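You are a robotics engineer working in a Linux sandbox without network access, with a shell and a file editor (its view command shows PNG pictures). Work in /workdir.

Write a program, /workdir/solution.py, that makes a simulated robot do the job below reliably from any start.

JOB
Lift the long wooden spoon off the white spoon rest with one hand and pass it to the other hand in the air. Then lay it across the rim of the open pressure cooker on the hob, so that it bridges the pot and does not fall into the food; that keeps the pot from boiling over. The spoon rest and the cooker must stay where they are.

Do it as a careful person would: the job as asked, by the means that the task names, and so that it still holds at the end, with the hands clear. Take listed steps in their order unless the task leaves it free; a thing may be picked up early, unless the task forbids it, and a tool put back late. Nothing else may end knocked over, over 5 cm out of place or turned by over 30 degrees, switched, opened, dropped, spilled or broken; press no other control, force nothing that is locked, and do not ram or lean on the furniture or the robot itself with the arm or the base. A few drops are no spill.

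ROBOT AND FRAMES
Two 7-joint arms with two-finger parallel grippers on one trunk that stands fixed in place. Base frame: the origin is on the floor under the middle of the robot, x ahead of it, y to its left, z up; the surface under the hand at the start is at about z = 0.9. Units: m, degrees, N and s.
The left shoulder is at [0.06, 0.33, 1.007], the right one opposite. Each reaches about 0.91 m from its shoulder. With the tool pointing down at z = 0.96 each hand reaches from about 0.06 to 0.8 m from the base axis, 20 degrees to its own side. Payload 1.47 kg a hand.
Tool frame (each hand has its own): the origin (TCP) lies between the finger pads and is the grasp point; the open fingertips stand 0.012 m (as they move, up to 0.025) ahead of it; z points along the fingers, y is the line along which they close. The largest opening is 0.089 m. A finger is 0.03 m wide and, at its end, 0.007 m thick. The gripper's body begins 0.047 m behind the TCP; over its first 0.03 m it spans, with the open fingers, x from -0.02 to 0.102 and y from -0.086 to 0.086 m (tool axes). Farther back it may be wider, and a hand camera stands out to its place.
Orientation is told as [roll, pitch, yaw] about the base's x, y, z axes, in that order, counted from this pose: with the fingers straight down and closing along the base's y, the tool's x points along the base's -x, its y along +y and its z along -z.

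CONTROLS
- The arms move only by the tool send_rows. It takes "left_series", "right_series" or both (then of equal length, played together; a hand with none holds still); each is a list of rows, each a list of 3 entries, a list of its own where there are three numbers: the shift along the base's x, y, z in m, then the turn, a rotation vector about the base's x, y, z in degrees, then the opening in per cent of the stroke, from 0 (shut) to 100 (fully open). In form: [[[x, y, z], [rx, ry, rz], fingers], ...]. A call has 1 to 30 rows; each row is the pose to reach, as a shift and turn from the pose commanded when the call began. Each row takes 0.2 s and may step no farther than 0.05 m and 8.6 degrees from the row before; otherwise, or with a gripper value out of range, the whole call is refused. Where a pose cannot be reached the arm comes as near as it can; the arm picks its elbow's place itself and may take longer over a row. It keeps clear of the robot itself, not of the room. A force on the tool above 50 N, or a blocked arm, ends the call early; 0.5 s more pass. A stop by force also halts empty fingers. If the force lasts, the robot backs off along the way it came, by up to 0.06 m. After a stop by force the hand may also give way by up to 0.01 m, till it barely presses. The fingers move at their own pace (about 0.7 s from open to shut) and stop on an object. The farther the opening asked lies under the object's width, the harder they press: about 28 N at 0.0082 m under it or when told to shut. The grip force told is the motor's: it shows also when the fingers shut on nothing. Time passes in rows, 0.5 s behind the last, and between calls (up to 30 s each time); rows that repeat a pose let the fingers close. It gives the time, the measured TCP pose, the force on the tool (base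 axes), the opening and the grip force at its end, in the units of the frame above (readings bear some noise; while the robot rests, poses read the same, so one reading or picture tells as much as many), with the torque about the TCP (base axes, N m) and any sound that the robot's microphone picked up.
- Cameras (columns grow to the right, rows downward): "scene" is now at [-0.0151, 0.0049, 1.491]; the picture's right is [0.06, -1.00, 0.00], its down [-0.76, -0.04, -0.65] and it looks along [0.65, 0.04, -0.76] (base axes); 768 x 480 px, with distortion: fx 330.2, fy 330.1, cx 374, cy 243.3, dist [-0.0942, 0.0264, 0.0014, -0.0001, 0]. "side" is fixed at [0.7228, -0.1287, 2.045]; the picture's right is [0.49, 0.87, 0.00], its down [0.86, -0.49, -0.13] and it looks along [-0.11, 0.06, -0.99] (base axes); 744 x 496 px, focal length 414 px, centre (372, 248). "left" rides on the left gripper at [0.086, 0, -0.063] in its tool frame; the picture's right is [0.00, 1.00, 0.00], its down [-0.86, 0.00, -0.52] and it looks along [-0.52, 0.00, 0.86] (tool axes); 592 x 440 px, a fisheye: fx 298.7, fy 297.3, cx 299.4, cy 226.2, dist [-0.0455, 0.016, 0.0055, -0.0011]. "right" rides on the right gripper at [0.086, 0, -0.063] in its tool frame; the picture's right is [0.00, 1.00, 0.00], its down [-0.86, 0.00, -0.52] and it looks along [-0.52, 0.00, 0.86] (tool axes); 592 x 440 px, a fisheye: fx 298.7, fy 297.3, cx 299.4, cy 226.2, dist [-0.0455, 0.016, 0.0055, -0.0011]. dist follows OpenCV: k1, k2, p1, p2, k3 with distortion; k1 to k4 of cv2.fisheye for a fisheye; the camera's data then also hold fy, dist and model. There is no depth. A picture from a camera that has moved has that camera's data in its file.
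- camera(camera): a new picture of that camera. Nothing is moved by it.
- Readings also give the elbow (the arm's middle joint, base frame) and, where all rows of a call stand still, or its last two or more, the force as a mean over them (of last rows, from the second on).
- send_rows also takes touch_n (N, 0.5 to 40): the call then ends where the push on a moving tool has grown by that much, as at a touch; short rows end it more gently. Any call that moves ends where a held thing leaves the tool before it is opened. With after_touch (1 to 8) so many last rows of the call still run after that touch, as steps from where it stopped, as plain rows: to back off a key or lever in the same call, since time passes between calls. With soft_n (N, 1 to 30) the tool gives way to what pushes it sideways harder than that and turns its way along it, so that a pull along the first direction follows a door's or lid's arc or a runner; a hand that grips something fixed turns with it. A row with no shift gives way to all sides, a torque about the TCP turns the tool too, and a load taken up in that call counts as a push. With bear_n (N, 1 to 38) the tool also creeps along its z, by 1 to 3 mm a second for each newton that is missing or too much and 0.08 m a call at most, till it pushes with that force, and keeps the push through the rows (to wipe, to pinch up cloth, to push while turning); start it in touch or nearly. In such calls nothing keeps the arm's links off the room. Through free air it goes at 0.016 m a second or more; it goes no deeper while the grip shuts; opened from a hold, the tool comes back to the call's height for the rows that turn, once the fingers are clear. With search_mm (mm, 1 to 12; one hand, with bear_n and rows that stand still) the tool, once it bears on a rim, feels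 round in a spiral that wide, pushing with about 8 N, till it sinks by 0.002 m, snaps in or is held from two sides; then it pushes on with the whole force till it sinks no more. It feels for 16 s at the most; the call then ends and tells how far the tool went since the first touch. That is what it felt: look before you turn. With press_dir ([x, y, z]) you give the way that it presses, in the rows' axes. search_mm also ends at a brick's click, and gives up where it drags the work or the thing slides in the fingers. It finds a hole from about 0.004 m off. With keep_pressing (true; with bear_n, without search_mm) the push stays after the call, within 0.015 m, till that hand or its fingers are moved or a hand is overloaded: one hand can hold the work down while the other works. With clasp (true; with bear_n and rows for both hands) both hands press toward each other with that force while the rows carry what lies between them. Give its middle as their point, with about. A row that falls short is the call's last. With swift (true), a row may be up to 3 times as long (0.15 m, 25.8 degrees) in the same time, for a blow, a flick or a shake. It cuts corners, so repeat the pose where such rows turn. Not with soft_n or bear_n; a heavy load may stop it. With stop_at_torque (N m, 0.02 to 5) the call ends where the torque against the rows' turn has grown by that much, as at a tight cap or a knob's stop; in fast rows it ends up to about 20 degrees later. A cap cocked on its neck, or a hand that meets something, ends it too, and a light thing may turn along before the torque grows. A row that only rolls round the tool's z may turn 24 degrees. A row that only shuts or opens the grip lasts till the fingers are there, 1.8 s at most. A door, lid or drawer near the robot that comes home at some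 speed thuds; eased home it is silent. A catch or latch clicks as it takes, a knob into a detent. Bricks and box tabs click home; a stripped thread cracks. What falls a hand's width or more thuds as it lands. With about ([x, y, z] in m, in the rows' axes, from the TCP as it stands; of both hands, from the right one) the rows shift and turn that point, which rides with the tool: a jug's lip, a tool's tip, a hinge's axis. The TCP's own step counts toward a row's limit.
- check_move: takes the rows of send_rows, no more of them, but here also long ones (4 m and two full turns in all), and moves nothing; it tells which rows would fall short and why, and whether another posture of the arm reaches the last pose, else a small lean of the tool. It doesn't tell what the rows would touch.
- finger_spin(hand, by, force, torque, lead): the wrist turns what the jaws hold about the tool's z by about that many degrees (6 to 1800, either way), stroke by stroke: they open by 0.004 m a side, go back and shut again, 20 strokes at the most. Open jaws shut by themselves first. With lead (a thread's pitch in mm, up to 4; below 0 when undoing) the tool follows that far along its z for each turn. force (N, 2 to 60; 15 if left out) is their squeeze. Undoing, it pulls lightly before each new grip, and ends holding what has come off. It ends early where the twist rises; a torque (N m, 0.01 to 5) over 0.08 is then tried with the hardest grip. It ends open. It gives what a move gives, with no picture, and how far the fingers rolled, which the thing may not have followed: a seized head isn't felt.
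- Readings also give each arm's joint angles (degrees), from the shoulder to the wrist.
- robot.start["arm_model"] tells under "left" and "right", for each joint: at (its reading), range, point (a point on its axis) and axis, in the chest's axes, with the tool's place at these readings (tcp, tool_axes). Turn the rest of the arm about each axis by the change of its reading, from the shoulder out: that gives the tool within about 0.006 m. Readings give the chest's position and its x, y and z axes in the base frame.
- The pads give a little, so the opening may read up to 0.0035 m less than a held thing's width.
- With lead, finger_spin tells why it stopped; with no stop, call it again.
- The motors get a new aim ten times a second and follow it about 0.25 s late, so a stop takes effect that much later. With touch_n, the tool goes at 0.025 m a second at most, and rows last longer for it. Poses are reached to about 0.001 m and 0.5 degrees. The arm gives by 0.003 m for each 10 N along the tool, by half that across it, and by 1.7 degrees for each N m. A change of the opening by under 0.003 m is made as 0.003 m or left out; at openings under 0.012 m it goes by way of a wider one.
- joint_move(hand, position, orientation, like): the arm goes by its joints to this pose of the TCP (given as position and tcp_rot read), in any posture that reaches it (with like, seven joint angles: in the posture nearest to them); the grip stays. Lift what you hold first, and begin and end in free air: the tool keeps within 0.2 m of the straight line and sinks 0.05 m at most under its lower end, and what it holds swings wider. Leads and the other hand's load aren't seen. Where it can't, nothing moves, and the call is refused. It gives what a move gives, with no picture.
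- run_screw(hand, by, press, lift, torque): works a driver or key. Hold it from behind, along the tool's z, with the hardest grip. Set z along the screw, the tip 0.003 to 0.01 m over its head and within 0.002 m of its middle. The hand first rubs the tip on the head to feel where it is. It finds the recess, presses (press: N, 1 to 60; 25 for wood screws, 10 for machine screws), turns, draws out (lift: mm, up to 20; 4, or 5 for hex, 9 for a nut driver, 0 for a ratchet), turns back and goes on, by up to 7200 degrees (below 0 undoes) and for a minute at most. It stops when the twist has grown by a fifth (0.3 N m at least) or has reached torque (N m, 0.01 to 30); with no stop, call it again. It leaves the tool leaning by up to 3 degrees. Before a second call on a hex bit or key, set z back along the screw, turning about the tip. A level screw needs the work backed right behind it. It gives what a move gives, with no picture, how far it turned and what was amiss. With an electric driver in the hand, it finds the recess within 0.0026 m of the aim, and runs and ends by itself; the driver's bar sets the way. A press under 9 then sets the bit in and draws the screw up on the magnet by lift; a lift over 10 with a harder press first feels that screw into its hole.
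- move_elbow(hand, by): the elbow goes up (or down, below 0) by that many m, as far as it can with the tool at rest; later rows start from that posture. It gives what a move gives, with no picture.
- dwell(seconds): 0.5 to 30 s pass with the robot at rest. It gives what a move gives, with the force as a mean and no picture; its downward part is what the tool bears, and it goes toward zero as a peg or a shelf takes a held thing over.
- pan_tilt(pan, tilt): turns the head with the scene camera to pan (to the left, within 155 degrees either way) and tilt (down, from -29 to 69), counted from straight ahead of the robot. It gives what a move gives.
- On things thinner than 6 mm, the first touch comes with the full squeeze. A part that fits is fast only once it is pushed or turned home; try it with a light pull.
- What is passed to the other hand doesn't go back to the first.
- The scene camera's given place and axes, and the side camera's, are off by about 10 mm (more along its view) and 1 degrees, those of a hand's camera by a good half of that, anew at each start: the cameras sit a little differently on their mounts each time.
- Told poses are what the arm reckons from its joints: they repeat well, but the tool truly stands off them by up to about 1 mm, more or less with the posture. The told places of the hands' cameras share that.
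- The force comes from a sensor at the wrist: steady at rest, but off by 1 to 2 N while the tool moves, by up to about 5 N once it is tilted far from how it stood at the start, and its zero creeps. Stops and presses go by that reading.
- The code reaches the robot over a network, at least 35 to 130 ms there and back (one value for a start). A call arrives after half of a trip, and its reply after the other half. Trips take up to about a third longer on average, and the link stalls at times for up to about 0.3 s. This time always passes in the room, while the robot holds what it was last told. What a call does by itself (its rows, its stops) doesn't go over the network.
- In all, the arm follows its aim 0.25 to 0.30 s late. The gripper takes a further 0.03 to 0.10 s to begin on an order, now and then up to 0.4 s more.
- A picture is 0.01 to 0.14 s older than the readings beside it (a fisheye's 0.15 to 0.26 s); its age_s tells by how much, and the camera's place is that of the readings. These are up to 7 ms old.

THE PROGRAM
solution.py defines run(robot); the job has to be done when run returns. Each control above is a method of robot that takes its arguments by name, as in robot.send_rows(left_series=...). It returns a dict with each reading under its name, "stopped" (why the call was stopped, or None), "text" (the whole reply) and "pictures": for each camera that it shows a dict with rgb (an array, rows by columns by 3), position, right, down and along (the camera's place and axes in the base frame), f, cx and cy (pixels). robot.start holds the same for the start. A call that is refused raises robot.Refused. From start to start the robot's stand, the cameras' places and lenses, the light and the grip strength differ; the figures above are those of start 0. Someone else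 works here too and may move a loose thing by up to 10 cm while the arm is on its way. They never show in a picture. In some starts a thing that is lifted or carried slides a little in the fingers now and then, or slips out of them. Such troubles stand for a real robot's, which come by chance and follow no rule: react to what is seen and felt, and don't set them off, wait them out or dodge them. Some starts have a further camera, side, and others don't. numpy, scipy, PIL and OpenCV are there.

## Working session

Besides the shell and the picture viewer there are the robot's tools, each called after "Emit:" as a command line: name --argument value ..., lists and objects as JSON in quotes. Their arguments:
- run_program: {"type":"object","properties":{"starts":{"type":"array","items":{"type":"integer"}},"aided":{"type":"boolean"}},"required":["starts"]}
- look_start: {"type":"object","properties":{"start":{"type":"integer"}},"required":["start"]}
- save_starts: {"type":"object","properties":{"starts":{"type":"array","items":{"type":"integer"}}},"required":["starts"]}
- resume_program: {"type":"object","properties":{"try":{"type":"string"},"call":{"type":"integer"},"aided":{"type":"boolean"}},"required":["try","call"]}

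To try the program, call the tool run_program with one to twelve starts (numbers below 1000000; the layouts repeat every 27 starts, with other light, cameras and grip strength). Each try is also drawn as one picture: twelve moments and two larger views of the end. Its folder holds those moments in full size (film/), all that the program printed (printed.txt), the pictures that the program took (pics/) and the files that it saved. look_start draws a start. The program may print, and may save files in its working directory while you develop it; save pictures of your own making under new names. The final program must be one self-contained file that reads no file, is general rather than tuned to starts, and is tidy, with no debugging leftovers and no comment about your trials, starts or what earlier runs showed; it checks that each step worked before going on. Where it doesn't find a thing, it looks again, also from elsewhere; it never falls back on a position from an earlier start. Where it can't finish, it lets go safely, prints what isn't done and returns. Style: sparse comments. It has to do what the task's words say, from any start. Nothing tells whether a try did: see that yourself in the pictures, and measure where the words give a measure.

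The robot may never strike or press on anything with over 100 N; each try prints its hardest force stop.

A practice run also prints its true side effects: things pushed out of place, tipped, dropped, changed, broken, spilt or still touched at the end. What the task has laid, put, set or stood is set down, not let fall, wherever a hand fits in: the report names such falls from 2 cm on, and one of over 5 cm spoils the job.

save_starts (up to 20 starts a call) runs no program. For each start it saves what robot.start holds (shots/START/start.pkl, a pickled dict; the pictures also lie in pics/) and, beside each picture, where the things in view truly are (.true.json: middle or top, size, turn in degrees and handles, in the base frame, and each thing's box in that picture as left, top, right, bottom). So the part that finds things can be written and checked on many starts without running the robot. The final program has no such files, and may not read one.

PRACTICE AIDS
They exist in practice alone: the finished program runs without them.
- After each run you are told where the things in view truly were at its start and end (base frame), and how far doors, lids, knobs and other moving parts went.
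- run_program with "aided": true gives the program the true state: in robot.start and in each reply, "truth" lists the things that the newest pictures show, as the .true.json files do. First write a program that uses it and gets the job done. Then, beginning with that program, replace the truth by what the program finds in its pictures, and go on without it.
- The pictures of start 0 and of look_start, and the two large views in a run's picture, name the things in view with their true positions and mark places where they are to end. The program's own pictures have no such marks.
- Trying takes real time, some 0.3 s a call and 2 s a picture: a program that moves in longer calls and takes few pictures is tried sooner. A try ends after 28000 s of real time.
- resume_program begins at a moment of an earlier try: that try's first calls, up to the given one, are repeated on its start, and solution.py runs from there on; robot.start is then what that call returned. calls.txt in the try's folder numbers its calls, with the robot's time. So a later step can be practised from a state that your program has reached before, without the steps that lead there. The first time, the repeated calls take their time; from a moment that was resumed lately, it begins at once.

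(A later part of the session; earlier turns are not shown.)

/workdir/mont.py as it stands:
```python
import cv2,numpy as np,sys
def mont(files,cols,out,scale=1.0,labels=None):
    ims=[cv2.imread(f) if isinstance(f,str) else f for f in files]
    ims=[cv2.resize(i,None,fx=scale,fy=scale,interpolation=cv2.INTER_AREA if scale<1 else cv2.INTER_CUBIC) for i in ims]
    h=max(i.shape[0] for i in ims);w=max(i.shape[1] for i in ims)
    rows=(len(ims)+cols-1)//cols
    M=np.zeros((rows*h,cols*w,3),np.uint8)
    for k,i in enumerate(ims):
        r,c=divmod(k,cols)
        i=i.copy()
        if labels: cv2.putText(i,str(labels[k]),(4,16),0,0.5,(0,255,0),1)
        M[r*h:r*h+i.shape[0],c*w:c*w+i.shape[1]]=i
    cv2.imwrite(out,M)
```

```bash
cd /workdir && cat runs/006_start0/log.txt | cut -c1-260
```

```text
1 survey<work send_rows 2.4 l [0.38, 0.4201, 1.2002] [-0.1, 0.0, 0.0] F[0.0, 0.1, -0.4] q7 -165.5 ez 1.2602 r [0.3797, -0.4204, 1.1995] [0.1, 0.0, 0.0] F[0.0, 0.1, 0.3] q7 -163.0 ez 1.253 w 0.036 0.036  T [0.479, 0.139, 0.917] -90.0 8 [0.48, 0.22, 0.913]
2 survey<work send_rows 9.2 l [0.3802, 0.4197, 1.2] [0.1, -0.1, -121.6] F[-0.4, 0.2, -0.3] q7 47.6 ez 1.297 r [0.3803, -0.4192, 1.2005] [-0.2, 8.7, -105.8] F[0.0, 0.2, 0.1] q7 -74.7 ez 1.282 w 0.036 0.036  T [0.479, 0.139, 0.917] -90.0 8 [0.48, 0.22, 0.913]
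3 survey<work send_rows 10.7 l [0.3801, 0.4199, 1.2] [0.1, -0.1, -89.9] F[-0.3, 0.3, 0.2] q7 77.2 ez 1.298 r [0.3801, -0.4194, 1.2001] [0.0, 10.0, -119.9] F[-0.3, -0.2, -0.2] q7 -61.9 ez 1.2801 w 0.036 0.036  T [0.479, 0.139, 0.917] -90.0 8 [0.48, 0.22, 0.913]
      search<survey find_rim [ 0.7753 -0.1545  1.0294]
      search<survey find_spoon end [0.4633 0.2819 0.9005] h [0.4649 0.2099 0.9023] mid [0.4668 0.129  0.9043] rpy [ -0.1  -1.4 -88.7] [1.] [1.] q 1.00
6 survey<work send_rows 13.7 l [0.4871, 0.2286, 1.0504] [0.1, 0.0, -90.1] F[-0.2, 0.1, 0.2] q7 102.1 ez 1.304 r [0.487, -0.171, 1.0507] [-0.1, 34.7, -90.0] F[-0.1, 0.1, 0.4] q7 -90.8 ez 1.3 w 0.036 0.036  T [0.479, 0.139, 0.917] -90.0 8 [0.48, 0.22, 0.913]
      survey<work calibrate [ 0.0015  0.0023  0.0048  0.      0.0046  0.0041 -0.1204]
      survey<work calibrate [-0.0046 -0.0002 -0.0122 -0.      0.0017 -0.0016 -0.2018]
9 survey<work send_rows 16.6 r [0.6737, -0.2137, 1.1646] [-0.3, 55.1, -150.4] F[0.2, 0.6, -0.4] q7 -51.8 ez 1.3019 w 0.036 0.036  T [0.479, 0.139, 0.917] -90.0 8 [0.48, 0.22, 0.913]
      survey<work find_rim [ 0.798  -0.1489  1.0361]
11 go_over<inspect send_rows 17.9 l [0.4652, 0.1903, 1.0808] [0.0, 5.0, -88.6] F[-0.1, -0.2, -0.2] q7 111.8 ez 1.3041 w 0.036 0.036  T [0.479, 0.139, 0.917] -90.0 8 [0.48, 0.22, 0.913]
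      inspect<pick find_spoon end [0.4808 0.2934 0.9106] h [0.48   0.2214 0.913 ] mid [0.479  0.1405 0.9157] rpy [  3.2  -1.9 -90.7] [1.] [1.] q 1.00
13 go_over<pick send_rows 19.7 l [0.4811, 0.2635, 0.965] [-0.1, -4.9, -90.8] F[-0.1, -0.3, -0.4] q7 92.5 ez 1.304 w 0.036 0.036  T [0.479, 0.139, 0.917] -90.0 8 [0.48, 0.22, 0.913]
      pick<work fit_spoon end [0.4805 0.2931 0.9105] h [0.4796 0.2211 0.9128] mid [0.4786 0.1401 0.9154] rpy [  3.5  -1.8 -90.7] [1.] [1.] q 1.00
15 pick<work send_rows 21.1 l [0.4789, 0.2644, 0.9448] [-0.1, -4.8, -90.8] F[0.0, 0.2, -0.1] q7 92.3 ez 1.3039 w 0.036 0.036  T [0.479, 0.139, 0.917] -90.0 8 [0.48, 0.22, 0.913]
16 pick<work send_rows 24.2 l [0.4805, 0.264, 0.9257] [0.2, -4.8, -90.8] F[-0.9, 0.3, 0.7] q7 92.1 ez 1.3041 w 0.036 0.036 stopped in row 12 (left hand): the force on the tool changed by as much as was asked; the commanded pose now l T [0.479, 0.139, 0.917] -9
17 pick<work send_rows 25.1 l [0.4802, 0.2639, 0.9281] [0.3, -4.8, -90.8] F[-0.5, 0.1, -0.1] q7 92.1 ez 1.3039 w 0.036 0.036  T [0.479, 0.139, 0.917] -90.0 8 [0.48, 0.22, 0.913]
18 pick<work send_rows 26.6 l [0.4802, 0.2639, 0.9282] [0.3, -4.8, -90.8] F[-0.4, 0.1, 0.1] q7 92.1 ez 1.3039 w 0.014 0.036  T [0.479, 0.139, 0.917] -90.0 8 [0.48, 0.22, 0.913]
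19 pick<work send_rows 28.4 l [0.481, 0.2637, 0.9982] [0.4, -4.7, -90.8] F[-0.1, -0.2, -0.6] q7 93.1 ez 1.305 w 0.014 0.036  T [0.48, 0.139, 0.987] -90.0 8 [0.48, 0.22, 0.983]
20 hand_over<work send_rows 30.8 l [0.4788, 0.2635, 1.0225] [-3.4, -3.0, -89.8] F[0.0, -0.1, -0.4] q7 95.6 ez 1.3039 r [0.4786, -0.043, 1.1136] [-0.1, 38.1, -90.0] F[-0.1, 0.0, -0.1] q7 -78.7 ez 1.3031 w 0.014 0.036  T [0.478, 0.139, 1.008] -90.0 4 [0.478, 0.2
      measure_held<hand_over fit_spoon end [0.4775 0.2932 1.0037] h [0.4777 0.2212 1.0052] mid [0.4779 0.1402 1.007 ] rpy [  0.3  -1.2 -89.8] [0.64 0.89] [0.68 0.89] q 0.98
23 hand_over<work send_rows 33.3 r [0.4781, 0.1007, 1.0575] [0.2, 37.0, -89.8] F[0.3, 0.0, 0.6] q7 -74.7 ez 1.291 w 0.014 0.036  T [0.478, 0.139, 1.007] -90.0 4 [0.478, 0.22, 1.006]
      measure_held<hand_over fit_spoon end [0.4776 0.2914 1.003 ] h [0.4776 0.2195 1.0044] mid [0.4777 0.1385 1.006 ] rpy [  0.5  -1.1 -89.9] [0.64 0.77] [0.68 0.85] q 0.92
26 hand_over<work send_rows 35.0 r [0.4779, 0.1331, 1.0115] [0.2, 36.5, -89.8] F[-0.2, 0.0, 0.2] q7 -77.7 ez 1.2799 w 0.014 0.036  T [0.478, 0.139, 1.007] -90.0 4 [0.478, 0.22, 1.006]
27 hand_over<work send_rows 36.5 r [0.4778, 0.133, 1.0112] [0.2, 36.5, -89.8] F[-0.1, -0.1, 0.2] q7 -77.6 ez 1.2799 w 0.014 0.0136  T [0.478, 0.139, 1.007] -90.0 4 [0.478, 0.22, 1.006]
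      measure_held<hand_over fit_spoon end [0.4777 0.2903 1.0029] h [0.4776 0.2184 1.0046] mid [0.4776 0.1374 1.0065] rpy [  0.6  -1.3 -90.1] [0.57 0.57] [0.66 0.65] q 0.87
30 hand_over<work send_rows 38.0 l [0.4787, 0.2635, 1.0221] [-3.4, -3.1, -89.8] F[0.0, 0.4, 0.1] q7 95.6 ez 1.3039 w 0.0353 0.0136  T [0.477, 0.139, 1.007] -90.0 4 [0.477, 0.22, 1.005]
31 hand_over<work send_rows 40.0 l [0.4793, 0.3633, 1.1192] [-3.4, -3.1, -89.8] F[-0.1, 0.3, 0.1] q7 84.1 ez 1.3041 w 0.0353 0.0136  T [0.477, 0.139, 1.007] -90.0 4 [0.477, 0.22, 1.006]
32 lay<work send_rows 41.7 r [0.4777, 0.1324, 1.0908] [0.2, 36.5, -89.8] F[-0.3, 0.0, -0.7] q7 -68.9 ez 1.285 w 0.0353 0.0136  T [0.478, 0.139, 1.087] -90.0 4 [0.477, 0.22, 1.086]
33 lay<work send_rows 45.5 l [0.6318, 0.0641, 1.2198] [-0.1, -34.7, -51.8] F[0.6, 0.0, 0.0] q7 144.7 ez 1.2852 r [0.7947, -0.1512, 1.0811] [-0.9, 38.0, -146.8] F[-0.1, -0.2, -0.7] q7 -45.1 ez 1.2121 w 0.0353 0.0136  T [0.8, -0.148, 1.077] -146.0 3 [0.867, -0.1
      watch_cooker<lay fit_rim [ 0.7999 -0.1482  1.0357] [0.78 0.69] [1.   0.88] q 0.78
      measure_held<lay fit_spoon end [ 0.925  -0.0625  1.0777] h [ 0.8654 -0.1028  1.0769] mid [ 0.7982 -0.1481  1.076 ] rpy [  -0.3    0.7 -146. ] [0.87 0.53] [1.   0.65] q 0.85
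      measure_held<lay fit_spoon end [ 0.9245 -0.0629  1.0776] h [ 0.8649 -0.1032  1.0768] mid [ 0.7977 -0.1485  1.0759] rpy [  -0.4    0.6 -146. ] [0.87 0.51] [1.   0.65] q 0.84
      measure_held<lay fit_spoon end [ 0.9255 -0.0621  1.0778] h [ 0.8658 -0.1024  1.0769] mid [ 0.7987 -0.1477  1.076 ] rpy [  -0.3    0.6 -146. ] [0.88 0.53] [1.   0.66] q 0.85
36 lay<work send_rows 47.1 r [0.7957, -0.1505, 1.0607] [-0.6, 37.3, -146.5] F[0.0, 0.3, -0.2] q7 -46.7 ez 1.207 w 0.0353 0.0136  T [0.801, -0.147, 1.057] -146.0 3 [0.868, -0.102, 1.057]
37 lay<work send_rows 49.7 r [0.7957, -0.1503, 1.0469] [-0.6, 37.1, -146.5] F[0.3, -0.2, 0.8] q7 -47.7 ez 1.2059 w 0.0353 0.0136 stopped in row 10 (right hand): the force on the tool changed by as much as was asked; the commanded pose now  T [0.801, -0.147, 1.
38 lay<work dwell 50.8 w 0.0353 0.0136  T [0.801, -0.147, 1.043] -146.0 3 [0.868, -0.102, 1.043]
      watch_cooker<lay fit_rim [ 0.8005 -0.1487  1.0352] [0.51 0.66] [1.   0.78] q 0.66
      measure_held<lay fit_spoon end [ 0.9283 -0.0608  1.0408] h [ 0.8686 -0.1009  1.0409] mid [ 0.8013 -0.1461  1.041 ] rpy [  -0.    -0.1 -146.1] [0.84 0.53] [1.   0.66] q 0.83
      measure_held<lay fit_spoon end [ 0.9279 -0.0612  1.0407] h [ 0.8681 -0.1013  1.0408] mid [ 0.8008 -0.1464  1.041 ] rpy [   0.    -0.1 -146.1] [0.85 0.53] [1.   0.66] q 0.83
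      measure_held<lay fit_spoon end [ 0.9286 -0.0605  1.0407] h [ 0.8689 -0.1007  1.0409] mid [ 0.8016 -0.1459  1.041 ] rpy [  -0.    -0.1 -146.1] [0.84 0.51] [1.   0.66] q 0.81
      lay<work rim_gaps [-0.0014 -0.0011]
41 lay<work send_rows 52.4 r [0.7957, -0.1503, 1.047] [-0.6, 37.2, -146.6] F[0.4, 0.0, 0.3] q7 -47.7 ez 1.2068 w 0.0353 0.0353  T [0.801, -0.147, 1.042] -146.0 0 [0.868, -0.101, 1.041]
42 lay<work send_rows 54.0 r [0.7808, -0.1608, 1.0955] [-0.6, 37.2, -146.5] F[-0.3, -0.1, -0.2] q7 -45.2 ez 1.2231 w 0.0353 0.0353  T [0.801, -0.147, 1.042] -146.0 0 [0.868, -0.101, 1.041]
43 lay<work send_rows 55.5 r [0.7305, -0.1948, 1.1939] [0.2, 42.0, -146.1] F[0.2, 0.1, -0.3] q7 -44.7 ez 1.2701 w 0.0353 0.0353  T [0.801, -0.147, 1.042] -146.0 0 [0.868, -0.101, 1.041]
      watch_cooker<lay fit_rim [ 0.7996 -0.1477  1.0355] [0.6  0.76] [1. 1.] q 0.68
      lay<work fit_spoon end [ 0.9269 -0.0582  1.038 ] h [ 0.8676 -0.0991  1.0386] mid [ 0.8009 -0.145   1.0393] rpy [  -2.8   -0.5 -145.4] [0.95 1.  ] [1. 1.] q 0.97
      lay<work rim_gaps [-0.0041 -0.0024]
46 withdraw send_rows 58.8 l [0.3795, 0.4199, 1.2003] [0.1, 0.2, -89.9] F[0.0, 0.0, 0.2] q7 77.7 ez 1.2981 r [0.3805, -0.4219, 1.2003] [0.0, 10.2, -120.1] F[0.0, 0.1, 0.4] q7 -56.8 ez 1.2699 w 0.0353 0.0353  T [0.801, -0.147, 1.042] -146.0 0 [0.868, -0.101, 1.
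```

View /workdir/runs/006_start0/film.png

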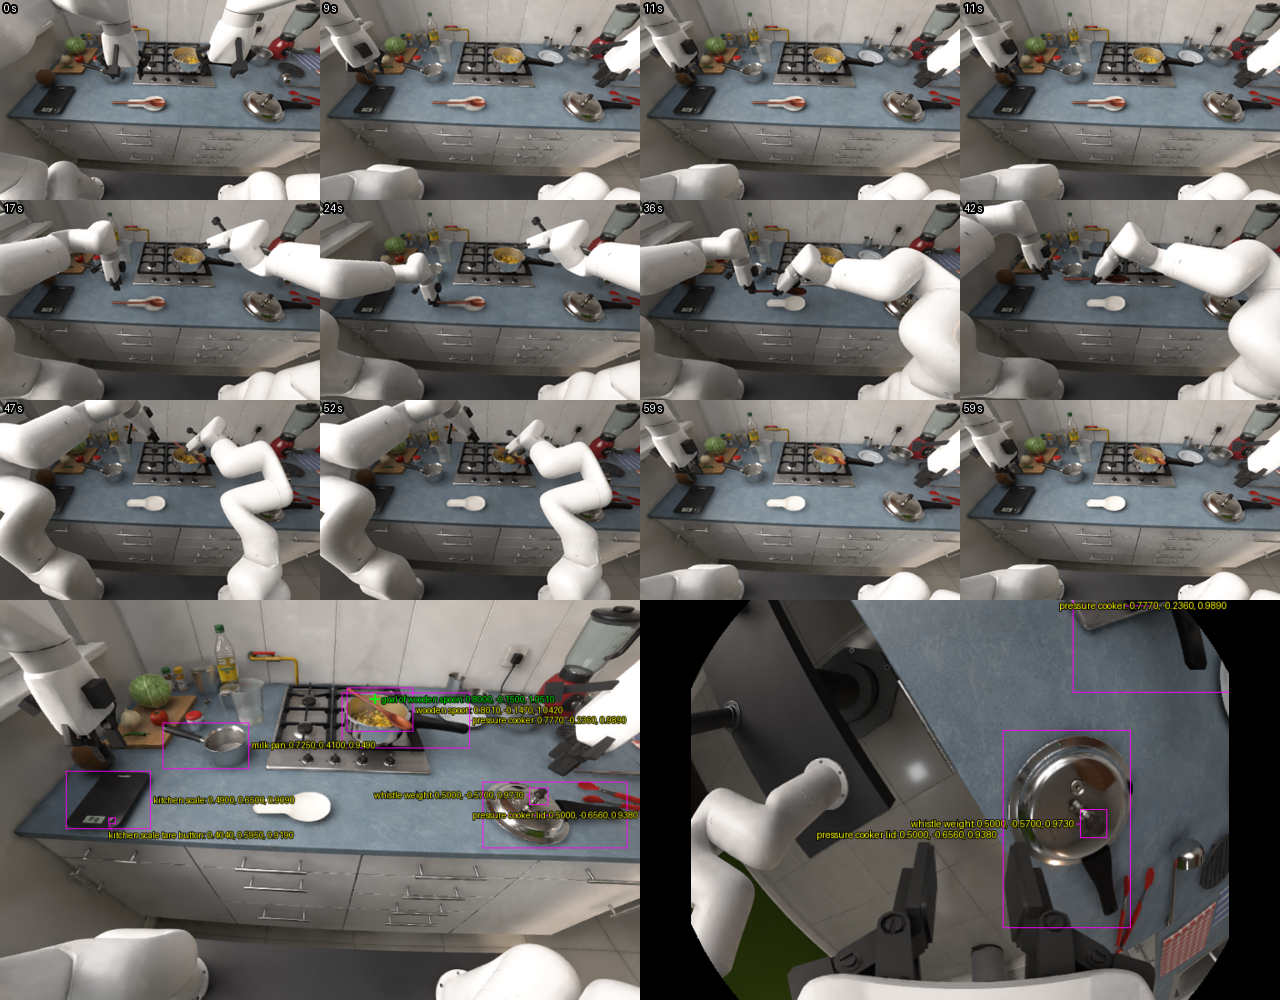

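```bash
cd /workdir && ls runs/006_start0/pics | grep png | tr '\n' ' '; python - <<'E'
from mont import mont
import glob
f=sorted(glob.glob('runs/006_start0/pics/*.png'))
f=f[-12:]
mont(f,4,'m1.png',0.62,[x.split('/')[-1] for x in f])
E
ls v | tail -3
```

```text
000_left.png 000_right.png 000_scene.png 000_side.png 005_scene.png 006_scene.png 008_left.png 009_right.png 012_right.png 014_left.png 016_left.png 025_left.png 026_right.png 028_left.png 029_right.png 033_left.png 034_right.png 040_left.png 041_right.png 046_left.png 047_right.png 052_left.png 053_right.png m1.png
m2.png
```

```bash
cd /workdir && cat mont.py; ls -la v/m1.png m1.png 2>&1
```

```text
import cv2,numpy as np,sys
def mont(files,cols,out,scale=1.0,labels=None):
    ims=[cv2.imread(f) if isinstance(f,str) else f for f in files]
    ims=[cv2.resize(i,None,fx=scale,fy=scale,interpolation=cv2.INTER_AREA if scale<1 else cv2.INTER_CUBIC) for i in ims]
    h=max(i.shape[0] for i in ims);w=max(i.shape[1] for i in ims)
    rows=(len(ims)+cols-1)//cols
    M=np.zeros((rows*h,cols*w,3),np.uint8)
    for k,i in enumerate(ims):
        r,c=divmod(k,cols)
        i=i.copy()
        if labels: cv2.putText(i,str(labels[k]),(4,16),0,0.5,(0,255,0),1)
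        M[r*h:r*h+i.shape[0],c*w:c*w+i.shape[1]]=i
    cv2.imwrite(out,M)
-rw-r--r-- 1 agent agent 1963365 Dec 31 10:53 m1.png
-rw-r--r-- 1 agent agent  585903 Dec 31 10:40 v/m1.png
```

View /workdir/m1.png

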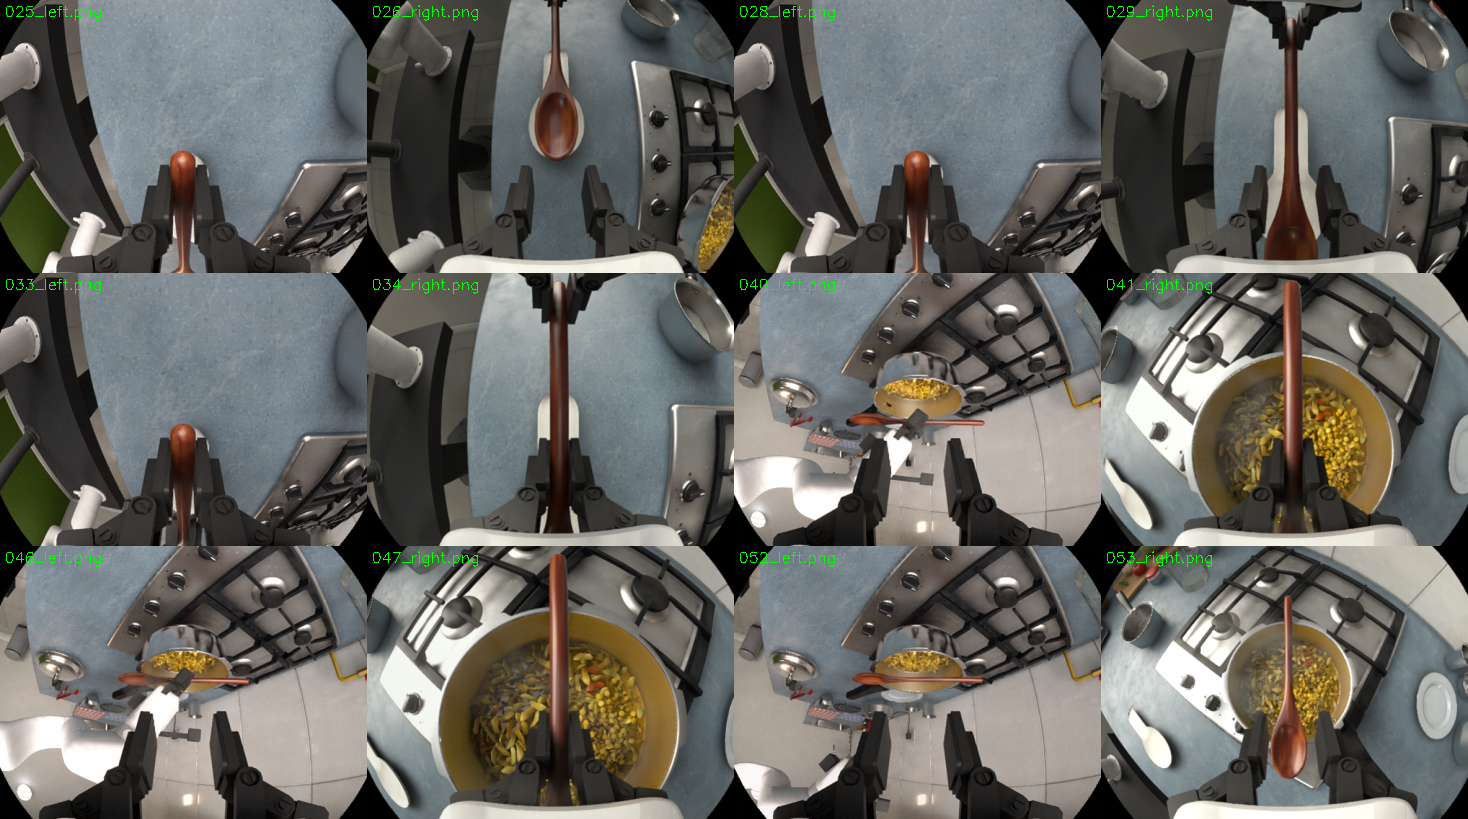

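Emit:
run_program --starts '[8,9,10,11,12,13,14,15,16,17,18,19]' --aided true

```text
start 8: the program ran to its end; ended at 79 s after 59 calls; force stops 0; side effects: none; picture: runs/007_start8/film.png
truly, at the start (base frame, m): wooden spoon middle [0.429, 0.139, 0.917], turned -90.0 degrees; pressure cooker middle [0.727, -0.236, 0.989], turned -105.0 degrees; spoon rest middle [0.43, 0.1, 0.914], turned -90.0 degrees; front left burner knob middle [0.631, 0.065, 0.921], turned to 0.0 degrees (shut 0.0, open 165.0); front right burner knob middle [0.631, -0.199, 0.921], turned to 0.0 degrees (shut 0.0, open 165.0); back right burner knob middle [0.631, -0.111, 0.921], turned to 0.0 degrees (shut 0.0, open 165.0); back left burner knob middle [0.631, -0.023, 0.921], turned to 0.0 degrees (shut 0.0, open 165.0)
truly, at the end (base frame, m): wooden spoon middle [0.752, -0.148, 1.042], turned -146.0 degrees; pressure cooker middle [0.727, -0.236, 0.989], turned -105.0 degrees; whistle weight middle [0.45, -0.57, 0.973], turned -90.0 degrees; pressure cooker lid middle [0.45, -0.656, 0.938], turned -90.0 degrees; kitchen scale middle [0.44, 0.65, 0.909], turned -90.0 degrees; milk pan middle [0.675, 0.41, 0.949], turned 82.0 degrees; front right burner knob middle [0.631, -0.199, 0.921], turned to 0.0 degrees (shut 0.0, open 165.0); spoon rest middle [0.43, 0.1, 0.914], turned -90.0 degrees
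truly, parts that move: front left burner knob turns from 0 (shut) to 165 (open) degrees: 0 at the start, 0 to 0 on the way, 0 at the end; front right burner knob turns from 0 (shut) to 165 (open) degrees: 0 at the start, 0 to 0 on the way, 0 at the end; back right burner knob turns from 0 (shut) to 165 (open) degrees: 0 at the start, 0 to 0 on the way, 0 at the end; back left burner knob turns from 0 (shut) to 165 (open) degrees: 0 at the start, 0 to 0 on the way, 0 at the end; kitchen scale tare button slides from 0 (shut) to 2 (open) mm: -0 at the start, -0 to -0 on the way, -0 at the end; top pan unit pan drawer slides from 0 (shut) to 475 (open) mm: 0 at the start, 0 to 0 on the way, 0 at the end; top drawer unit drawer slides from 0 (shut) to 475 (open) mm: 0 at the start, 0 to 0 on the way, 0 at the end; store unit drawer slides from 0 (shut) to 475 (open) mm: 0 at the start, 0 to 0 on the way, 0 at the end
Trying again: the handle is not well between the right fingers.
Done: the spoon was passed from hand to hand and bridges the cooker.

start 9: the program ran to its end; ended at 65 s after 46 calls; force stops 0; side effects: none; picture: runs/007_start9/film.png
truly, at the start (base frame, m): wooden spoon middle [0.479, 0.139, 0.917], turned -90.0 degrees; pressure cooker middle [0.777, -0.236, 0.989], turned -105.0 degrees; spoon rest middle [0.48, 0.1, 0.914], turned -90.0 degrees
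truly, at the end (base frame, m): wooden spoon middle [0.802, -0.149, 1.042], turned -146.0 degrees; pressure cooker middle [0.777, -0.236, 0.989], turned -105.0 degrees; whistle weight middle [0.5, -0.57, 0.973], turned -90.0 degrees; pressure cooker lid middle [0.5, -0.656, 0.938], turned -90.0 degrees; kitchen scale middle [0.49, 0.65, 0.909], turned -90.0 degrees; milk pan middle [0.725, 0.41, 0.949], turned 82.0 degrees
truly, parts that move: kitchen scale tare button slides from 0 (shut) to 2 (open) mm: -0 at the start, -0 to -0 on the way, -0 at the end; back right burner knob turns from 0 (shut) to 165 (open) degrees: 0 at the start, 0 to 0 on the way, 0 at the end; front right burner knob turns from 0 (shut) to 165 (open) degrees: 0 at the start, 0 to 0 on the way, 0 at the end; back left burner knob turns from 0 (shut) to 165 (open) degrees: 0 at the start, 0 to 0 on the way, 0 at the end; front left burner knob turns from 0 (shut) to 165 (open) degrees: 0 at the start, 0 to 0 on the way, 0 at the end; top pan unit pan drawer slides from 0 (shut) to 475 (open) mm: 0 at the start, 0 to 0 on the way, 0 at the end; top drawer unit drawer slides from 0 (shut) to 475 (open) mm: 0 at the start, 0 to 0 on the way, 0 at the end; store unit drawer slides from 0 (shut) to 475 (open) mm: 0 at the start, 0 to 0 on the way, 0 at the end
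Done: the spoon was passed from hand to hand and bridges the cooker.

start 10: the program ran to its end; ended at 63 s after 46 calls; force stops 0; side effects: none; picture: runs/007_start10/film.png
truly, at the start (base frame, m): wooden spoon middle [0.379, 0.139, 0.917], turned -90.0 degrees; pressure cooker middle [0.677, -0.236, 0.989], turned -105.0 degrees; spoon rest middle [0.38, 0.1, 0.914], turned -90.0 degrees; back right burner knob middle [0.581, -0.111, 0.921], turned to 0.0 degrees (shut 0.0, open 165.0); front right burner knob middle [0.581, -0.199, 0.921], turned to 0.0 degrees (shut 0.0, open 165.0); front left burner knob middle [0.581, 0.065, 0.921], turned to 0.0 degrees (shut 0.0, open 165.0); back left burner knob middle [0.581, -0.023, 0.921], turned to 0.0 degrees (shut 0.0, open 165.0); milk pan middle [0.625, 0.41, 0.949], turned 82.0 degrees; top pan unit pan drawer middle [0.488, 0.15, 0.78], slid to 0.0 (shut 0.0, open 0.475)
truly, at the end (base frame, m): wooden spoon middle [0.7, -0.15, 1.042], turned -144.0 degrees; pressure cooker middle [0.677, -0.236, 0.989], turned -105.0 degrees; whistle weight middle [0.4, -0.57, 0.973], turned -90.0 degrees; pressure cooker lid middle [0.4, -0.656, 0.938], turned -90.0 degrees; milk pan middle [0.625, 0.41, 0.949], turned 82.0 degrees; kitchen scale middle [0.39, 0.65, 0.909], turned -90.0 degrees; front right burner knob middle [0.581, -0.199, 0.921], turned to 0.0 degrees (shut 0.0, open 165.0); top drawer unit drawer middle [0.487, -0.35, 0.78], slid to 0.0 (shut 0.0, open 0.475); spoon rest middle [0.38, 0.1, 0.914], turned -90.0 degrees
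truly, parts that move: back right burner knob turns from 0 (shut) to 165 (open) degrees: 0 at the start, 0 to 0 on the way, 0 at the end; front right burner knob turns from 0 (shut) to 165 (open) degrees: 0 at the start, 0 to 0 on the way, 0 at the end; front left burner knob turns from 0 (shut) to 165 (open) degrees: 0 at the start, 0 to 0 on the way, 0 at the end; back left burner knob turns from 0 (shut) to 165 (open) degrees: 0 at the start, 0 to 0 on the way, 0 at the end; top pan unit pan drawer slides from 0 (shut) to 475 (open) mm: 0 at the start, 0 to 0 on the way, 0 at the end; kitchen scale tare button slides from 0 (shut) to 2 (open) mm: -0 at the start, -0 to -0 on the way, -0 at the end; top drawer unit drawer slides from 0 (shut) to 475 (open) mm: 0 at the start, 0 to 0 on the way, 0 at the end; store unit drawer slides from 0 (shut) to 475 (open) mm: 0 at the start, 0 to 0 on the way, 0 at the end
Done: the spoon was passed from hand to hand and bridges the cooker.

start 11: the program ran to its end; ended at 222 s after 209 calls; force stops 0; side effects: none; picture: runs/007_start11/film.png
truly, at the start (base frame, m): wooden spoon middle [0.429, 0.139, 0.917], turned -90.0 degrees; pressure cooker middle [0.727, -0.236, 0.989], turned -105.0 degrees; spoon rest middle [0.43, 0.1, 0.914], turned -90.0 degrees; front right burner knob middle [0.631, -0.199, 0.921], turned to 0.0 degrees (shut 0.0, open 165.0); back right burner knob middle [0.631, -0.111, 0.921], turned to 0.0 degrees (shut 0.0, open 165.0); front left burner knob middle [0.631, 0.065, 0.921], turned to 0.0 degrees (shut 0.0, open 165.0); back left burner knob middle [0.631, -0.023, 0.921], turned to 0.0 degrees (shut 0.0, open 165.0)
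truly, at the end (base frame, m): wooden spoon middle [0.429, 0.139, 0.917], turned -90.0 degrees; pressure cooker middle [0.727, -0.236, 0.989], turned -105.0 degrees; whistle weight middle [0.45, -0.57, 0.973], turned -90.0 degrees; kitchen scale tare button middle [0.354, 0.595, 0.919], slid to -0.0 (shut 0.0, open 0.002); pressure cooker lid middle [0.45, -0.656, 0.938], turned -90.0 degrees; kitchen scale middle [0.44, 0.65, 0.909], turned -90.0 degrees; milk pan middle [0.675, 0.41, 0.949], turned 82.0 degrees; front right burner knob middle [0.631, -0.199, 0.921], turned to 0.0 degrees (shut 0.0, open 165.0); spoon rest middle [0.43, 0.1, 0.914], turned -90.0 degrees
truly, parts that move: front right burner knob turns from 0 (shut) to 165 (open) degrees: 0 at the start, 0 to 0 on the way, 0 at the end; back right burner knob turns from 0 (shut) to 165 (open) degrees: 0 at the start, 0 to 0 on the way, 0 at the end; front left burner knob turns from 0 (shut) to 165 (open) degrees: 0 at the start, 0 to 0 on the way, 0 at the end; back left burner knob turns from 0 (shut) to 165 (open) degrees: 0 at the start, 0 to 0 on the way, 0 at the end; kitchen scale tare button slides from 0 (shut) to 2 (open) mm: -0 at the start, -0 to -0 on the way, -0 at the end; top pan unit pan drawer slides from 0 (shut) to 475 (open) mm: 0 at the start, 0 to 0 on the way, 0 at the end; top drawer unit drawer slides from 0 (shut) to 475 (open) mm: 0 at the start, 0 to 0 on the way, 0 at the end; store unit drawer slides from 0 (shut) to 475 (open) mm: 0 at the start, 0 to 0 on the way, 0 at the end
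Trying again: the hand could not be lined up with the spoon.
Trying again: the hand could not be lined up with the spoon.
Trying again: the hand could not be lined up with the spoon.
Trying again: the hand could not be lined up with the spoon.
Trying again: the hand could not be lined up with the spoon.
Trying again: the hand could not be lined up with the spoon.
Trying again: the hand could not be lined up with the spoon.
Not done: the hand could not be lined up with the spoon.

start 12: the program ran to its end; ended at 60 s after 46 calls; force stops 0; side effects: none; picture: runs/007_start12/film.png
truly, at the start (base frame, m): wooden spoon middle [0.479, 0.139, 0.917], turned -90.0 degrees; pressure cooker middle [0.777, -0.236, 0.989], turned -105.0 degrees; spoon rest middle [0.48, 0.1, 0.914], turned -90.0 degrees; back right burner knob middle [0.681, -0.111, 0.921], turned to 0.0 degrees (shut 0.0, open 165.0); front right burner knob middle [0.681, -0.199, 0.921], turned to 0.0 degrees (shut 0.0, open 165.0)
truly, at the end (base frame, m): wooden spoon middle [0.801, -0.151, 1.042], turned -146.0 degrees; pressure cooker middle [0.777, -0.236, 0.989], turned -105.0 degrees; whistle weight middle [0.5, -0.57, 0.973], turned -90.0 degrees; kitchen scale tare button middle [0.404, 0.595, 0.919], slid to -0.0 (shut 0.0, open 0.002); pressure cooker lid middle [0.5, -0.656, 0.938], turned -90.0 degrees; kitchen scale middle [0.49, 0.65, 0.909], turned -90.0 degrees; milk pan middle [0.725, 0.41, 0.949], turned 82.0 degrees
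truly, parts that move: back right burner knob turns from 0 (shut) to 165 (open) degrees: 0 at the start, 0 to 0 on the way, 0 at the end; front right burner knob turns from 0 (shut) to 165 (open) degrees: 0 at the start, 0 to 0 on the way, 0 at the end; kitchen scale tare button slides from 0 (shut) to 2 (open) mm: -0 at the start, -0 to -0 on the way, -0 at the end; back left burner knob turns from 0 (shut) to 165 (open) degrees: 0 at the start, 0 to 0 on the way, 0 at the end; front left burner knob turns from 0 (shut) to 165 (open) degrees: 0 at the start, 0 to 0 on the way, 0 at the end; top pan unit pan drawer slides from 0 (shut) to 475 (open) mm: 0 at the start, 0 to 0 on the way, 0 at the end; top drawer unit drawer slides from 0 (shut) to 475 (open) mm: 0 at the start, 0 to 0 on the way, 0 at the end; store unit drawer slides from 0 (shut) to 475 (open) mm: 0 at the start, 0 to 0 on the way, 0 at the end
Done: the spoon was passed from hand to hand and bridges the cooker.

start 13: the program ran to its end; ended at 64 s after 46 calls; force stops 0; side effects: none; picture: runs/007_start13/film.png
truly, at the start (base frame, m): wooden spoon middle [0.379, 0.139, 0.917], turned -90.0 degrees; pressure cooker middle [0.677, -0.236, 0.989], turned -105.0 degrees; back right burner knob middle [0.581, -0.111, 0.921], turned to 0.0 degrees (shut 0.0, open 165.0); spoon rest middle [0.38, 0.1, 0.914], turned -90.0 degrees; front right burner knob middle [0.581, -0.199, 0.921], turned to 0.0 degrees (shut 0.0, open 165.0); back left burner knob middle [0.581, -0.023, 0.921], turned to 0.0 degrees (shut 0.0, open 165.0); front left burner knob middle [0.581, 0.065, 0.921], turned to 0.0 degrees (shut 0.0, open 165.0)
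truly, at the end (base frame, m): wooden spoon middle [0.702, -0.149, 1.042], turned -144.0 degrees; pressure cooker middle [0.677, -0.236, 0.989], turned -105.0 degrees; whistle weight middle [0.4, -0.57, 0.973], turned -90.0 degrees; pressure cooker lid middle [0.4, -0.656, 0.938], turned -90.0 degrees; kitchen scale tare button middle [0.304, 0.595, 0.919], slid to -0.0 (shut 0.0, open 0.002); milk pan middle [0.625, 0.41, 0.949], turned 82.0 degrees; kitchen scale middle [0.39, 0.65, 0.909], turned -90.0 degrees; front right burner knob middle [0.581, -0.199, 0.921], turned to 0.0 degrees (shut 0.0, open 165.0); top drawer unit drawer middle [0.487, -0.35, 0.78], slid to 0.0 (shut 0.0, open 0.475); spoon rest middle [0.38, 0.1, 0.914], turned -90.0 degrees
truly, parts that move: back right burner knob turns from 0 (shut) to 165 (open) degrees: 0 at the start, 0 to 0 on the way, 0 at the end; front right burner knob turns from 0 (shut) to 165 (open) degrees: 0 at the start, 0 to 0 on the way, 0 at the end; back left burner knob turns from 0 (shut) to 165 (open) degrees: 0 at the start, 0 to 0 on the way, 0 at the end; front left burner knob turns from 0 (shut) to 165 (open) degrees: 0 at the start, 0 to 0 on the way, 0 at the end; kitchen scale tare button slides from 0 (shut) to 2 (open) mm: -0 at the start, -0 to -0 on the way, -0 at the end; top drawer unit drawer slides from 0 (shut) to 475 (open) mm: 0 at the start, 0 to 0 on the way, 0 at the end; top pan unit pan drawer slides from 0 (shut) to 475 (open) mm: 0 at the start, 0 to 0 on the way, 0 at the end; store unit drawer slides from 0 (shut) to 475 (open) mm: 0 at the start, 0 to 0 on the way, 0 at the end
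Done: the spoon was passed from hand to hand and bridges the cooker.

start 14: the program ran to its end; ended at 60 s after 46 calls; force stops 0; side effects: none; picture: runs/007_start14/film.png
truly, at the start (base frame, m): wooden spoon middle [0.429, 0.139, 0.917], turned -90.0 degrees; pressure cooker middle [0.727, -0.236, 0.989], turned -105.0 degrees; spoon rest middle [0.43, 0.1, 0.914], turned -90.0 degrees; back right burner knob middle [0.631, -0.111, 0.921], turned to 0.0 degrees (shut 0.0, open 165.0); front right burner knob middle [0.631, -0.199, 0.921], turned to 0.0 degrees (shut 0.0, open 165.0); front left burner knob middle [0.631, 0.065, 0.921], turned to 0.0 degrees (shut 0.0, open 165.0); back left burner knob middle [0.631, -0.023, 0.921], turned to 0.0 degrees (shut 0.0, open 165.0); top pan unit pan drawer middle [0.538, 0.15, 0.78], slid to 0.0 (shut 0.0, open 0.475); milk pan middle [0.675, 0.41, 0.949], turned 82.0 degrees
truly, at the end (base frame, m): wooden spoon middle [0.75, -0.149, 1.042], turned -145.0 degrees; pressure cooker middle [0.727, -0.236, 0.989], turned -105.0 degrees; whistle weight middle [0.45, -0.57, 0.973], turned -90.0 degrees; kitchen scale tare button middle [0.354, 0.595, 0.919], slid to -0.0 (shut 0.0, open 0.002); pressure cooker lid middle [0.45, -0.656, 0.938], turned -90.0 degrees; kitchen scale middle [0.44, 0.65, 0.909], turned -90.0 degrees; milk pan middle [0.675, 0.41, 0.949], turned 82.0 degrees; front right burner knob middle [0.631, -0.199, 0.921], turned to 0.0 degrees (shut 0.0, open 165.0); spoon rest middle [0.43, 0.1, 0.914], turned -90.0 degrees
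truly, parts that move: back right burner knob turns from 0 (shut) to 165 (open) degrees: 0 at the start, 0 to 0 on the way, 0 at the end; front right burner knob turns from 0 (shut) to 165 (open) degrees: 0 at the start, 0 to 0 on the way, 0 at the end; front left burner knob turns from 0 (shut) to 165 (open) degrees: 0 at the start, 0 to 0 on the way, 0 at the end; back left burner knob turns from 0 (shut) to 165 (open) degrees: 0 at the start, 0 to 0 on the way, 0 at the end; top pan unit pan drawer slides from 0 (shut) to 475 (open) mm: 0 at the start, 0 to 0 on the way, 0 at the end; kitchen scale tare button slides from 0 (shut) to 2 (open) mm: -0 at the start, -0 to -0 on the way, -0 at the end; top drawer unit drawer slides from 0 (shut) to 475 (open) mm: 0 at the start, 0 to 0 on the way, 0 at the end; store unit drawer slides from 0 (shut) to 475 (open) mm: 0 at the start, 0 to 0 on the way, 0 at the end
Done: the spoon was passed from hand to hand and bridges the cooker.

start 15: the program ran to its end; ended at 72 s after 57 calls; force stops 0; side effects: none; picture: runs/007_start15/film.png
truly, at the start (base frame, m): wooden spoon middle [0.479, 0.139, 0.917], turned -90.0 degrees; pressure cooker middle [0.777, -0.236, 0.989], turned -105.0 degrees; spoon rest middle [0.48, 0.1, 0.914], turned -90.0 degrees; back right burner knob middle [0.681, -0.111, 0.921], turned to 0.0 degrees (shut 0.0, open 165.0); front right burner knob middle [0.681, -0.199, 0.921], turned to 0.0 degrees (shut 0.0, open 165.0)
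truly, at the end (base frame, m): wooden spoon middle [0.8, -0.149, 1.042], turned -146.0 degrees; pressure cooker middle [0.777, -0.236, 0.989], turned -105.0 degrees; whistle weight middle [0.5, -0.57, 0.973], turned -90.0 degrees; kitchen scale tare button middle [0.404, 0.595, 0.919], slid to -0.0 (shut 0.0, open 0.002); pressure cooker lid middle [0.5, -0.656, 0.938], turned -90.0 degrees; kitchen scale middle [0.49, 0.65, 0.909], turned -90.0 degrees; milk pan middle [0.725, 0.41, 0.949], turned 82.0 degrees
truly, parts that move: back right burner knob turns from 0 (shut) to 165 (open) degrees: 0 at the start, 0 to 0 on the way, 0 at the end; front right burner knob turns from 0 (shut) to 165 (open) degrees: 0 at the start, 0 to 0 on the way, 0 at the end; kitchen scale tare button slides from 0 (shut) to 2 (open) mm: -0 at the start, -0 to -0 on the way, -0 at the end; back left burner knob turns from 0 (shut) to 165 (open) degrees: 0 at the start, 0 to 0 on the way, 0 at the end; front left burner knob turns from 0 (shut) to 165 (open) degrees: 0 at the start, 0 to 0 on the way, 0 at the end; top pan unit pan drawer slides from 0 (shut) to 475 (open) mm: 0 at the start, 0 to 0 on the way, 0 at the end; top drawer unit drawer slides from 0 (shut) to 475 (open) mm: 0 at the start, 0 to 0 on the way, 0 at the end; middle pan unit pan drawer slides from 0 (shut) to 475 (open) mm: 0 at the start, 0 to 0 on the way, 0 at the end
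Trying again: the fingers met something above the handle.
Done: the spoon was passed from hand to hand and bridges the cooker.

start 16: the program ran to its end; ended at 59 s after 46 calls; force stops 0; side effects: none; picture: runs/007_start16/film.png
truly, at the start (base frame, m): wooden spoon middle [0.379, 0.139, 0.917], turned -90.0 degrees; pressure cooker middle [0.677, -0.236, 0.989], turned -105.0 degrees; back right burner knob middle [0.581, -0.111, 0.921], turned to 0.0 degrees (shut 0.0, open 165.0); front right burner knob middle [0.581, -0.199, 0.921], turned to 0.0 degrees (shut 0.0, open 165.0); spoon rest middle [0.38, 0.1, 0.914], turned -90.0 degrees; back left burner knob middle [0.581, -0.023, 0.921], turned to 0.0 degrees (shut 0.0, open 165.0); front left burner knob middle [0.581, 0.065, 0.921], turned to 0.0 degrees (shut 0.0, open 165.0)
truly, at the end (base frame, m): wooden spoon middle [0.703, -0.145, 1.042], turned -144.0 degrees; pressure cooker middle [0.677, -0.236, 0.989], turned -105.0 degrees; whistle weight middle [0.4, -0.57, 0.973], turned -90.0 degrees; pressure cooker lid middle [0.4, -0.656, 0.938], turned -90.0 degrees; milk pan middle [0.625, 0.41, 0.949], turned 82.0 degrees; kitchen scale middle [0.39, 0.65, 0.909], turned -90.0 degrees; front right burner knob middle [0.581, -0.199, 0.921], turned to 0.0 degrees (shut 0.0, open 165.0); top drawer unit drawer middle [0.487, -0.35, 0.78], slid to 0.0 (shut 0.0, open 0.475); spoon rest middle [0.38, 0.1, 0.914], turned -90.0 degrees
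truly, parts that move: back right burner knob turns from 0 (shut) to 165 (open) degrees: 0 at the start, 0 to 0 on the way, 0 at the end; front right burner knob turns from 0 (shut) to 165 (open) degrees: 0 at the start, 0 to 0 on the way, 0 at the end; back left burner knob turns from 0 (shut) to 165 (open) degrees: 0 at the start, 0 to 0 on the way, 0 at the end; front left burner knob turns from 0 (shut) to 165 (open) degrees: 0 at the start, 0 to 0 on the way, 0 at the end; kitchen scale tare button slides from 0 (shut) to 2 (open) mm: -0 at the start, -0 to -0 on the way, -0 at the end; top drawer unit drawer slides from 0 (shut) to 475 (open) mm: 0 at the start, 0 to 0 on the way, 0 at the end; top pan unit pan drawer slides from 0 (shut) to 475 (open) mm: 0 at the start, 0 to 0 on the way, 0 at the end; store unit drawer slides from 0 (shut) to 475 (open) mm: 0 at the start, 0 to 0 on the way, 0 at the end
Done: the spoon was passed from hand to hand and bridges the cooker.

start 17: the program ran to its end; ended at 58 s after 46 calls; force stops 0; side effects: none; picture: runs/007_start17/film.png
truly, at the start (base frame, m): wooden spoon middle [0.429, 0.139, 0.917], turned -90.0 degrees; pressure cooker middle [0.727, -0.236, 0.989], turned -105.0 degrees; spoon rest middle [0.43, 0.1, 0.914], turned -90.0 degrees; front right burner knob middle [0.631, -0.199, 0.921], turned to 0.0 degrees (shut 0.0, open 165.0); back right burner knob middle [0.631, -0.111, 0.921], turned to 0.0 degrees (shut 0.0, open 165.0); front left burner knob middle [0.631, 0.065, 0.921], turned to 0.0 degrees (shut 0.0, open 165.0); back left burner knob middle [0.631, -0.023, 0.921], turned to 0.0 degrees (shut 0.0, open 165.0)
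truly, at the end (base frame, m): wooden spoon middle [0.752, -0.148, 1.042], turned -145.0 degrees; pressure cooker middle [0.727, -0.236, 0.989], turned -105.0 degrees; whistle weight middle [0.45, -0.57, 0.973], turned -90.0 degrees; kitchen scale tare button middle [0.354, 0.595, 0.919], slid to -0.0 (shut 0.0, open 0.002); pressure cooker lid middle [0.45, -0.656, 0.938], turned -90.0 degrees; kitchen scale middle [0.44, 0.65, 0.909], turned -90.0 degrees; milk pan middle [0.675, 0.41, 0.949], turned 82.0 degrees; front right burner knob middle [0.631, -0.199, 0.921], turned to 0.0 degrees (shut 0.0, open 165.0); spoon rest middle [0.43, 0.1, 0.914], turned -90.0 degrees
truly, parts that move: front right burner knob turns from 0 (shut) to 165 (open) degrees: 0 at the start, 0 to 0 on the way, 0 at the end; back right burner knob turns from 0 (shut) to 165 (open) degrees: 0 at the start, 0 to 0 on the way, 0 at the end; front left burner knob turns from 0 (shut) to 165 (open) degrees: 0 at the start, 0 to 0 on the way, 0 at the end; back left burner knob turns from 0 (shut) to 165 (open) degrees: 0 at the start, 0 to 0 on the way, 0 at the end; kitchen scale tare button slides from 0 (shut) to 2 (open) mm: -0 at the start, -0 to -0 on the way, -0 at the end; top pan unit pan drawer slides from 0 (shut) to 475 (open) mm: 0 at the start, 0 to 0 on the way, 0 at the end; top drawer unit drawer slides from 0 (shut) to 475 (open) mm: 0 at the start, 0 to 0 on the way, 0 at the end; store unit drawer slides from 0 (shut) to 475 (open) mm: 0 at the start, 0 to 0 on the way, 0 at the end
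Done: the spoon was passed from hand to hand and bridges the cooker.

start 18: the program ran to its end; ended at 60 s after 46 calls; force stops 0; side effects: none; picture: runs/007_start18/film.png
truly, at the start (base frame, m): wooden spoon middle [0.479, 0.139, 0.917], turned -90.0 degrees; pressure cooker middle [0.777, -0.236, 0.989], turned -105.0 degrees; spoon rest middle [0.48, 0.1, 0.914], turned -90.0 degrees
truly, at the end (base frame, m): wooden spoon middle [0.801, -0.151, 1.042], turned -146.0 degrees; pressure cooker middle [0.777, -0.236, 0.989], turned -105.0 degrees; whistle weight middle [0.5, -0.57, 0.973], turned -90.0 degrees; kitchen scale tare button middle [0.404, 0.595, 0.919], slid to -0.0 (shut 0.0, open 0.002); pressure cooker lid middle [0.5, -0.656, 0.938], turned -90.0 degrees; kitchen scale middle [0.49, 0.65, 0.909], turned -90.0 degrees; milk pan middle [0.725, 0.41, 0.949], turned 82.0 degrees
truly, parts that move: kitchen scale tare button slides from 0 (shut) to 2 (open) mm: -0 at the start, -0 to -0 on the way, -0 at the end; back right burner knob turns from 0 (shut) to 165 (open) degrees: 0 at the start, 0 to 0 on the way, 0 at the end; front right burner knob turns from 0 (shut) to 165 (open) degrees: 0 at the start, 0 to 0 on the way, 0 at the end; back left burner knob turns from 0 (shut) to 165 (open) degrees: 0 at the start, 0 to 0 on the way, 0 at the end; front left burner knob turns from 0 (shut) to 165 (open) degrees: 0 at the start, 0 to 0 on the way, 0 at the end; top pan unit pan drawer slides from 0 (shut) to 475 (open) mm: 0 at the start, 0 to 0 on the way, 0 at the end; top drawer unit drawer slides from 0 (shut) to 475 (open) mm: 0 at the start, 0 to 0 on the way, 0 at the end; store unit drawer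 slides from 0 (shut) to 475 (open) mm: 0 at the start, 0 to 0 on the way, 0 at the end
Done: the spoon was passed from hand to hand and bridges the cooker.

start 19: the program ran to its end; ended at 58 s after 46 calls; force stops 0; side effects: none; picture: runs/007_start19/film.png
truly, at the start (base frame, m): wooden spoon middle [0.379, 0.139, 0.917], turned -90.0 degrees; pressure cooker middle [0.677, -0.236, 0.989], turned -105.0 degrees; spoon rest middle [0.38, 0.1, 0.914], turned -90.0 degrees; front left burner knob middle [0.581, 0.065, 0.921], turned to 0.0 degrees (shut 0.0, open 165.0); back right burner knob middle [0.581, -0.111, 0.921], turned to 0.0 degrees (shut 0.0, open 165.0); front right burner knob middle [0.581, -0.199, 0.921], turned to 0.0 degrees (shut 0.0, open 165.0); back left burner knob middle [0.581, -0.023, 0.921], turned to 0.0 degrees (shut 0.0, open 165.0); milk pan middle [0.625, 0.41, 0.949], turned 82.0 degrees; top pan unit pan drawer middle [0.488, 0.15, 0.78], slid to 0.0 (shut 0.0, open 0.475)
truly, at the end (base frame, m): wooden spoon middle [0.7, -0.149, 1.042], turned -144.0 degrees; pressure cooker middle [0.677, -0.236, 0.989], turned -105.0 degrees; whistle weight middle [0.4, -0.57, 0.973], turned -90.0 degrees; pressure cooker lid middle [0.4, -0.656, 0.938], turned -90.0 degrees; kitchen scale tare button middle [0.304, 0.595, 0.919], slid to -0.0 (shut 0.0, open 0.002); milk pan middle [0.625, 0.41, 0.949], turned 82.0 degrees; kitchen scale middle [0.39, 0.65, 0.909], turned -90.0 degrees; front right burner knob middle [0.581, -0.199, 0.921], turned to 0.0 degrees (shut 0.0, open 165.0); top drawer unit drawer middle [0.487, -0.35, 0.78], slid to 0.0 (shut 0.0, open 0.475); spoon rest middle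 [0.38, 0.1, 0.914], turned -90.0 degrees
truly, parts that move: front left burner knob turns from 0 (shut) to 165 (open) degrees: 0 at the start, 0 to 0 on the way, 0 at the end; back right burner knob turns from 0 (shut) to 165 (open) degrees: 0 at the start, 0 to 0 on the way, 0 at the end; front right burner knob turns from 0 (shut) to 165 (open) degrees: 0 at the start, 0 to 0 on the way, 0 at the end; back left burner knob turns from 0 (shut) to 165 (open) degrees: 0 at the start, 0 to 0 on the way, 0 at the end; top pan unit pan drawer slides from 0 (shut) to 475 (open) mm: 0 at the start, 0 to 0 on the way, 0 at the end; kitchen scale tare button slides from 0 (shut) to 2 (open) mm: -0 at the start, -0 to -0 on the way, -0 at the end; top drawer unit drawer slides from 0 (shut) to 475 (open) mm: 0 at the start, 0 to 0 on the way, 0 at the end; middle pan unit pan drawer slides from 0 (shut) to 475 (open) mm: 0 at the start, 0 to 0 on the way, 0 at the end
Done: the spoon was passed from hand to hand and bridges the cooker.
```

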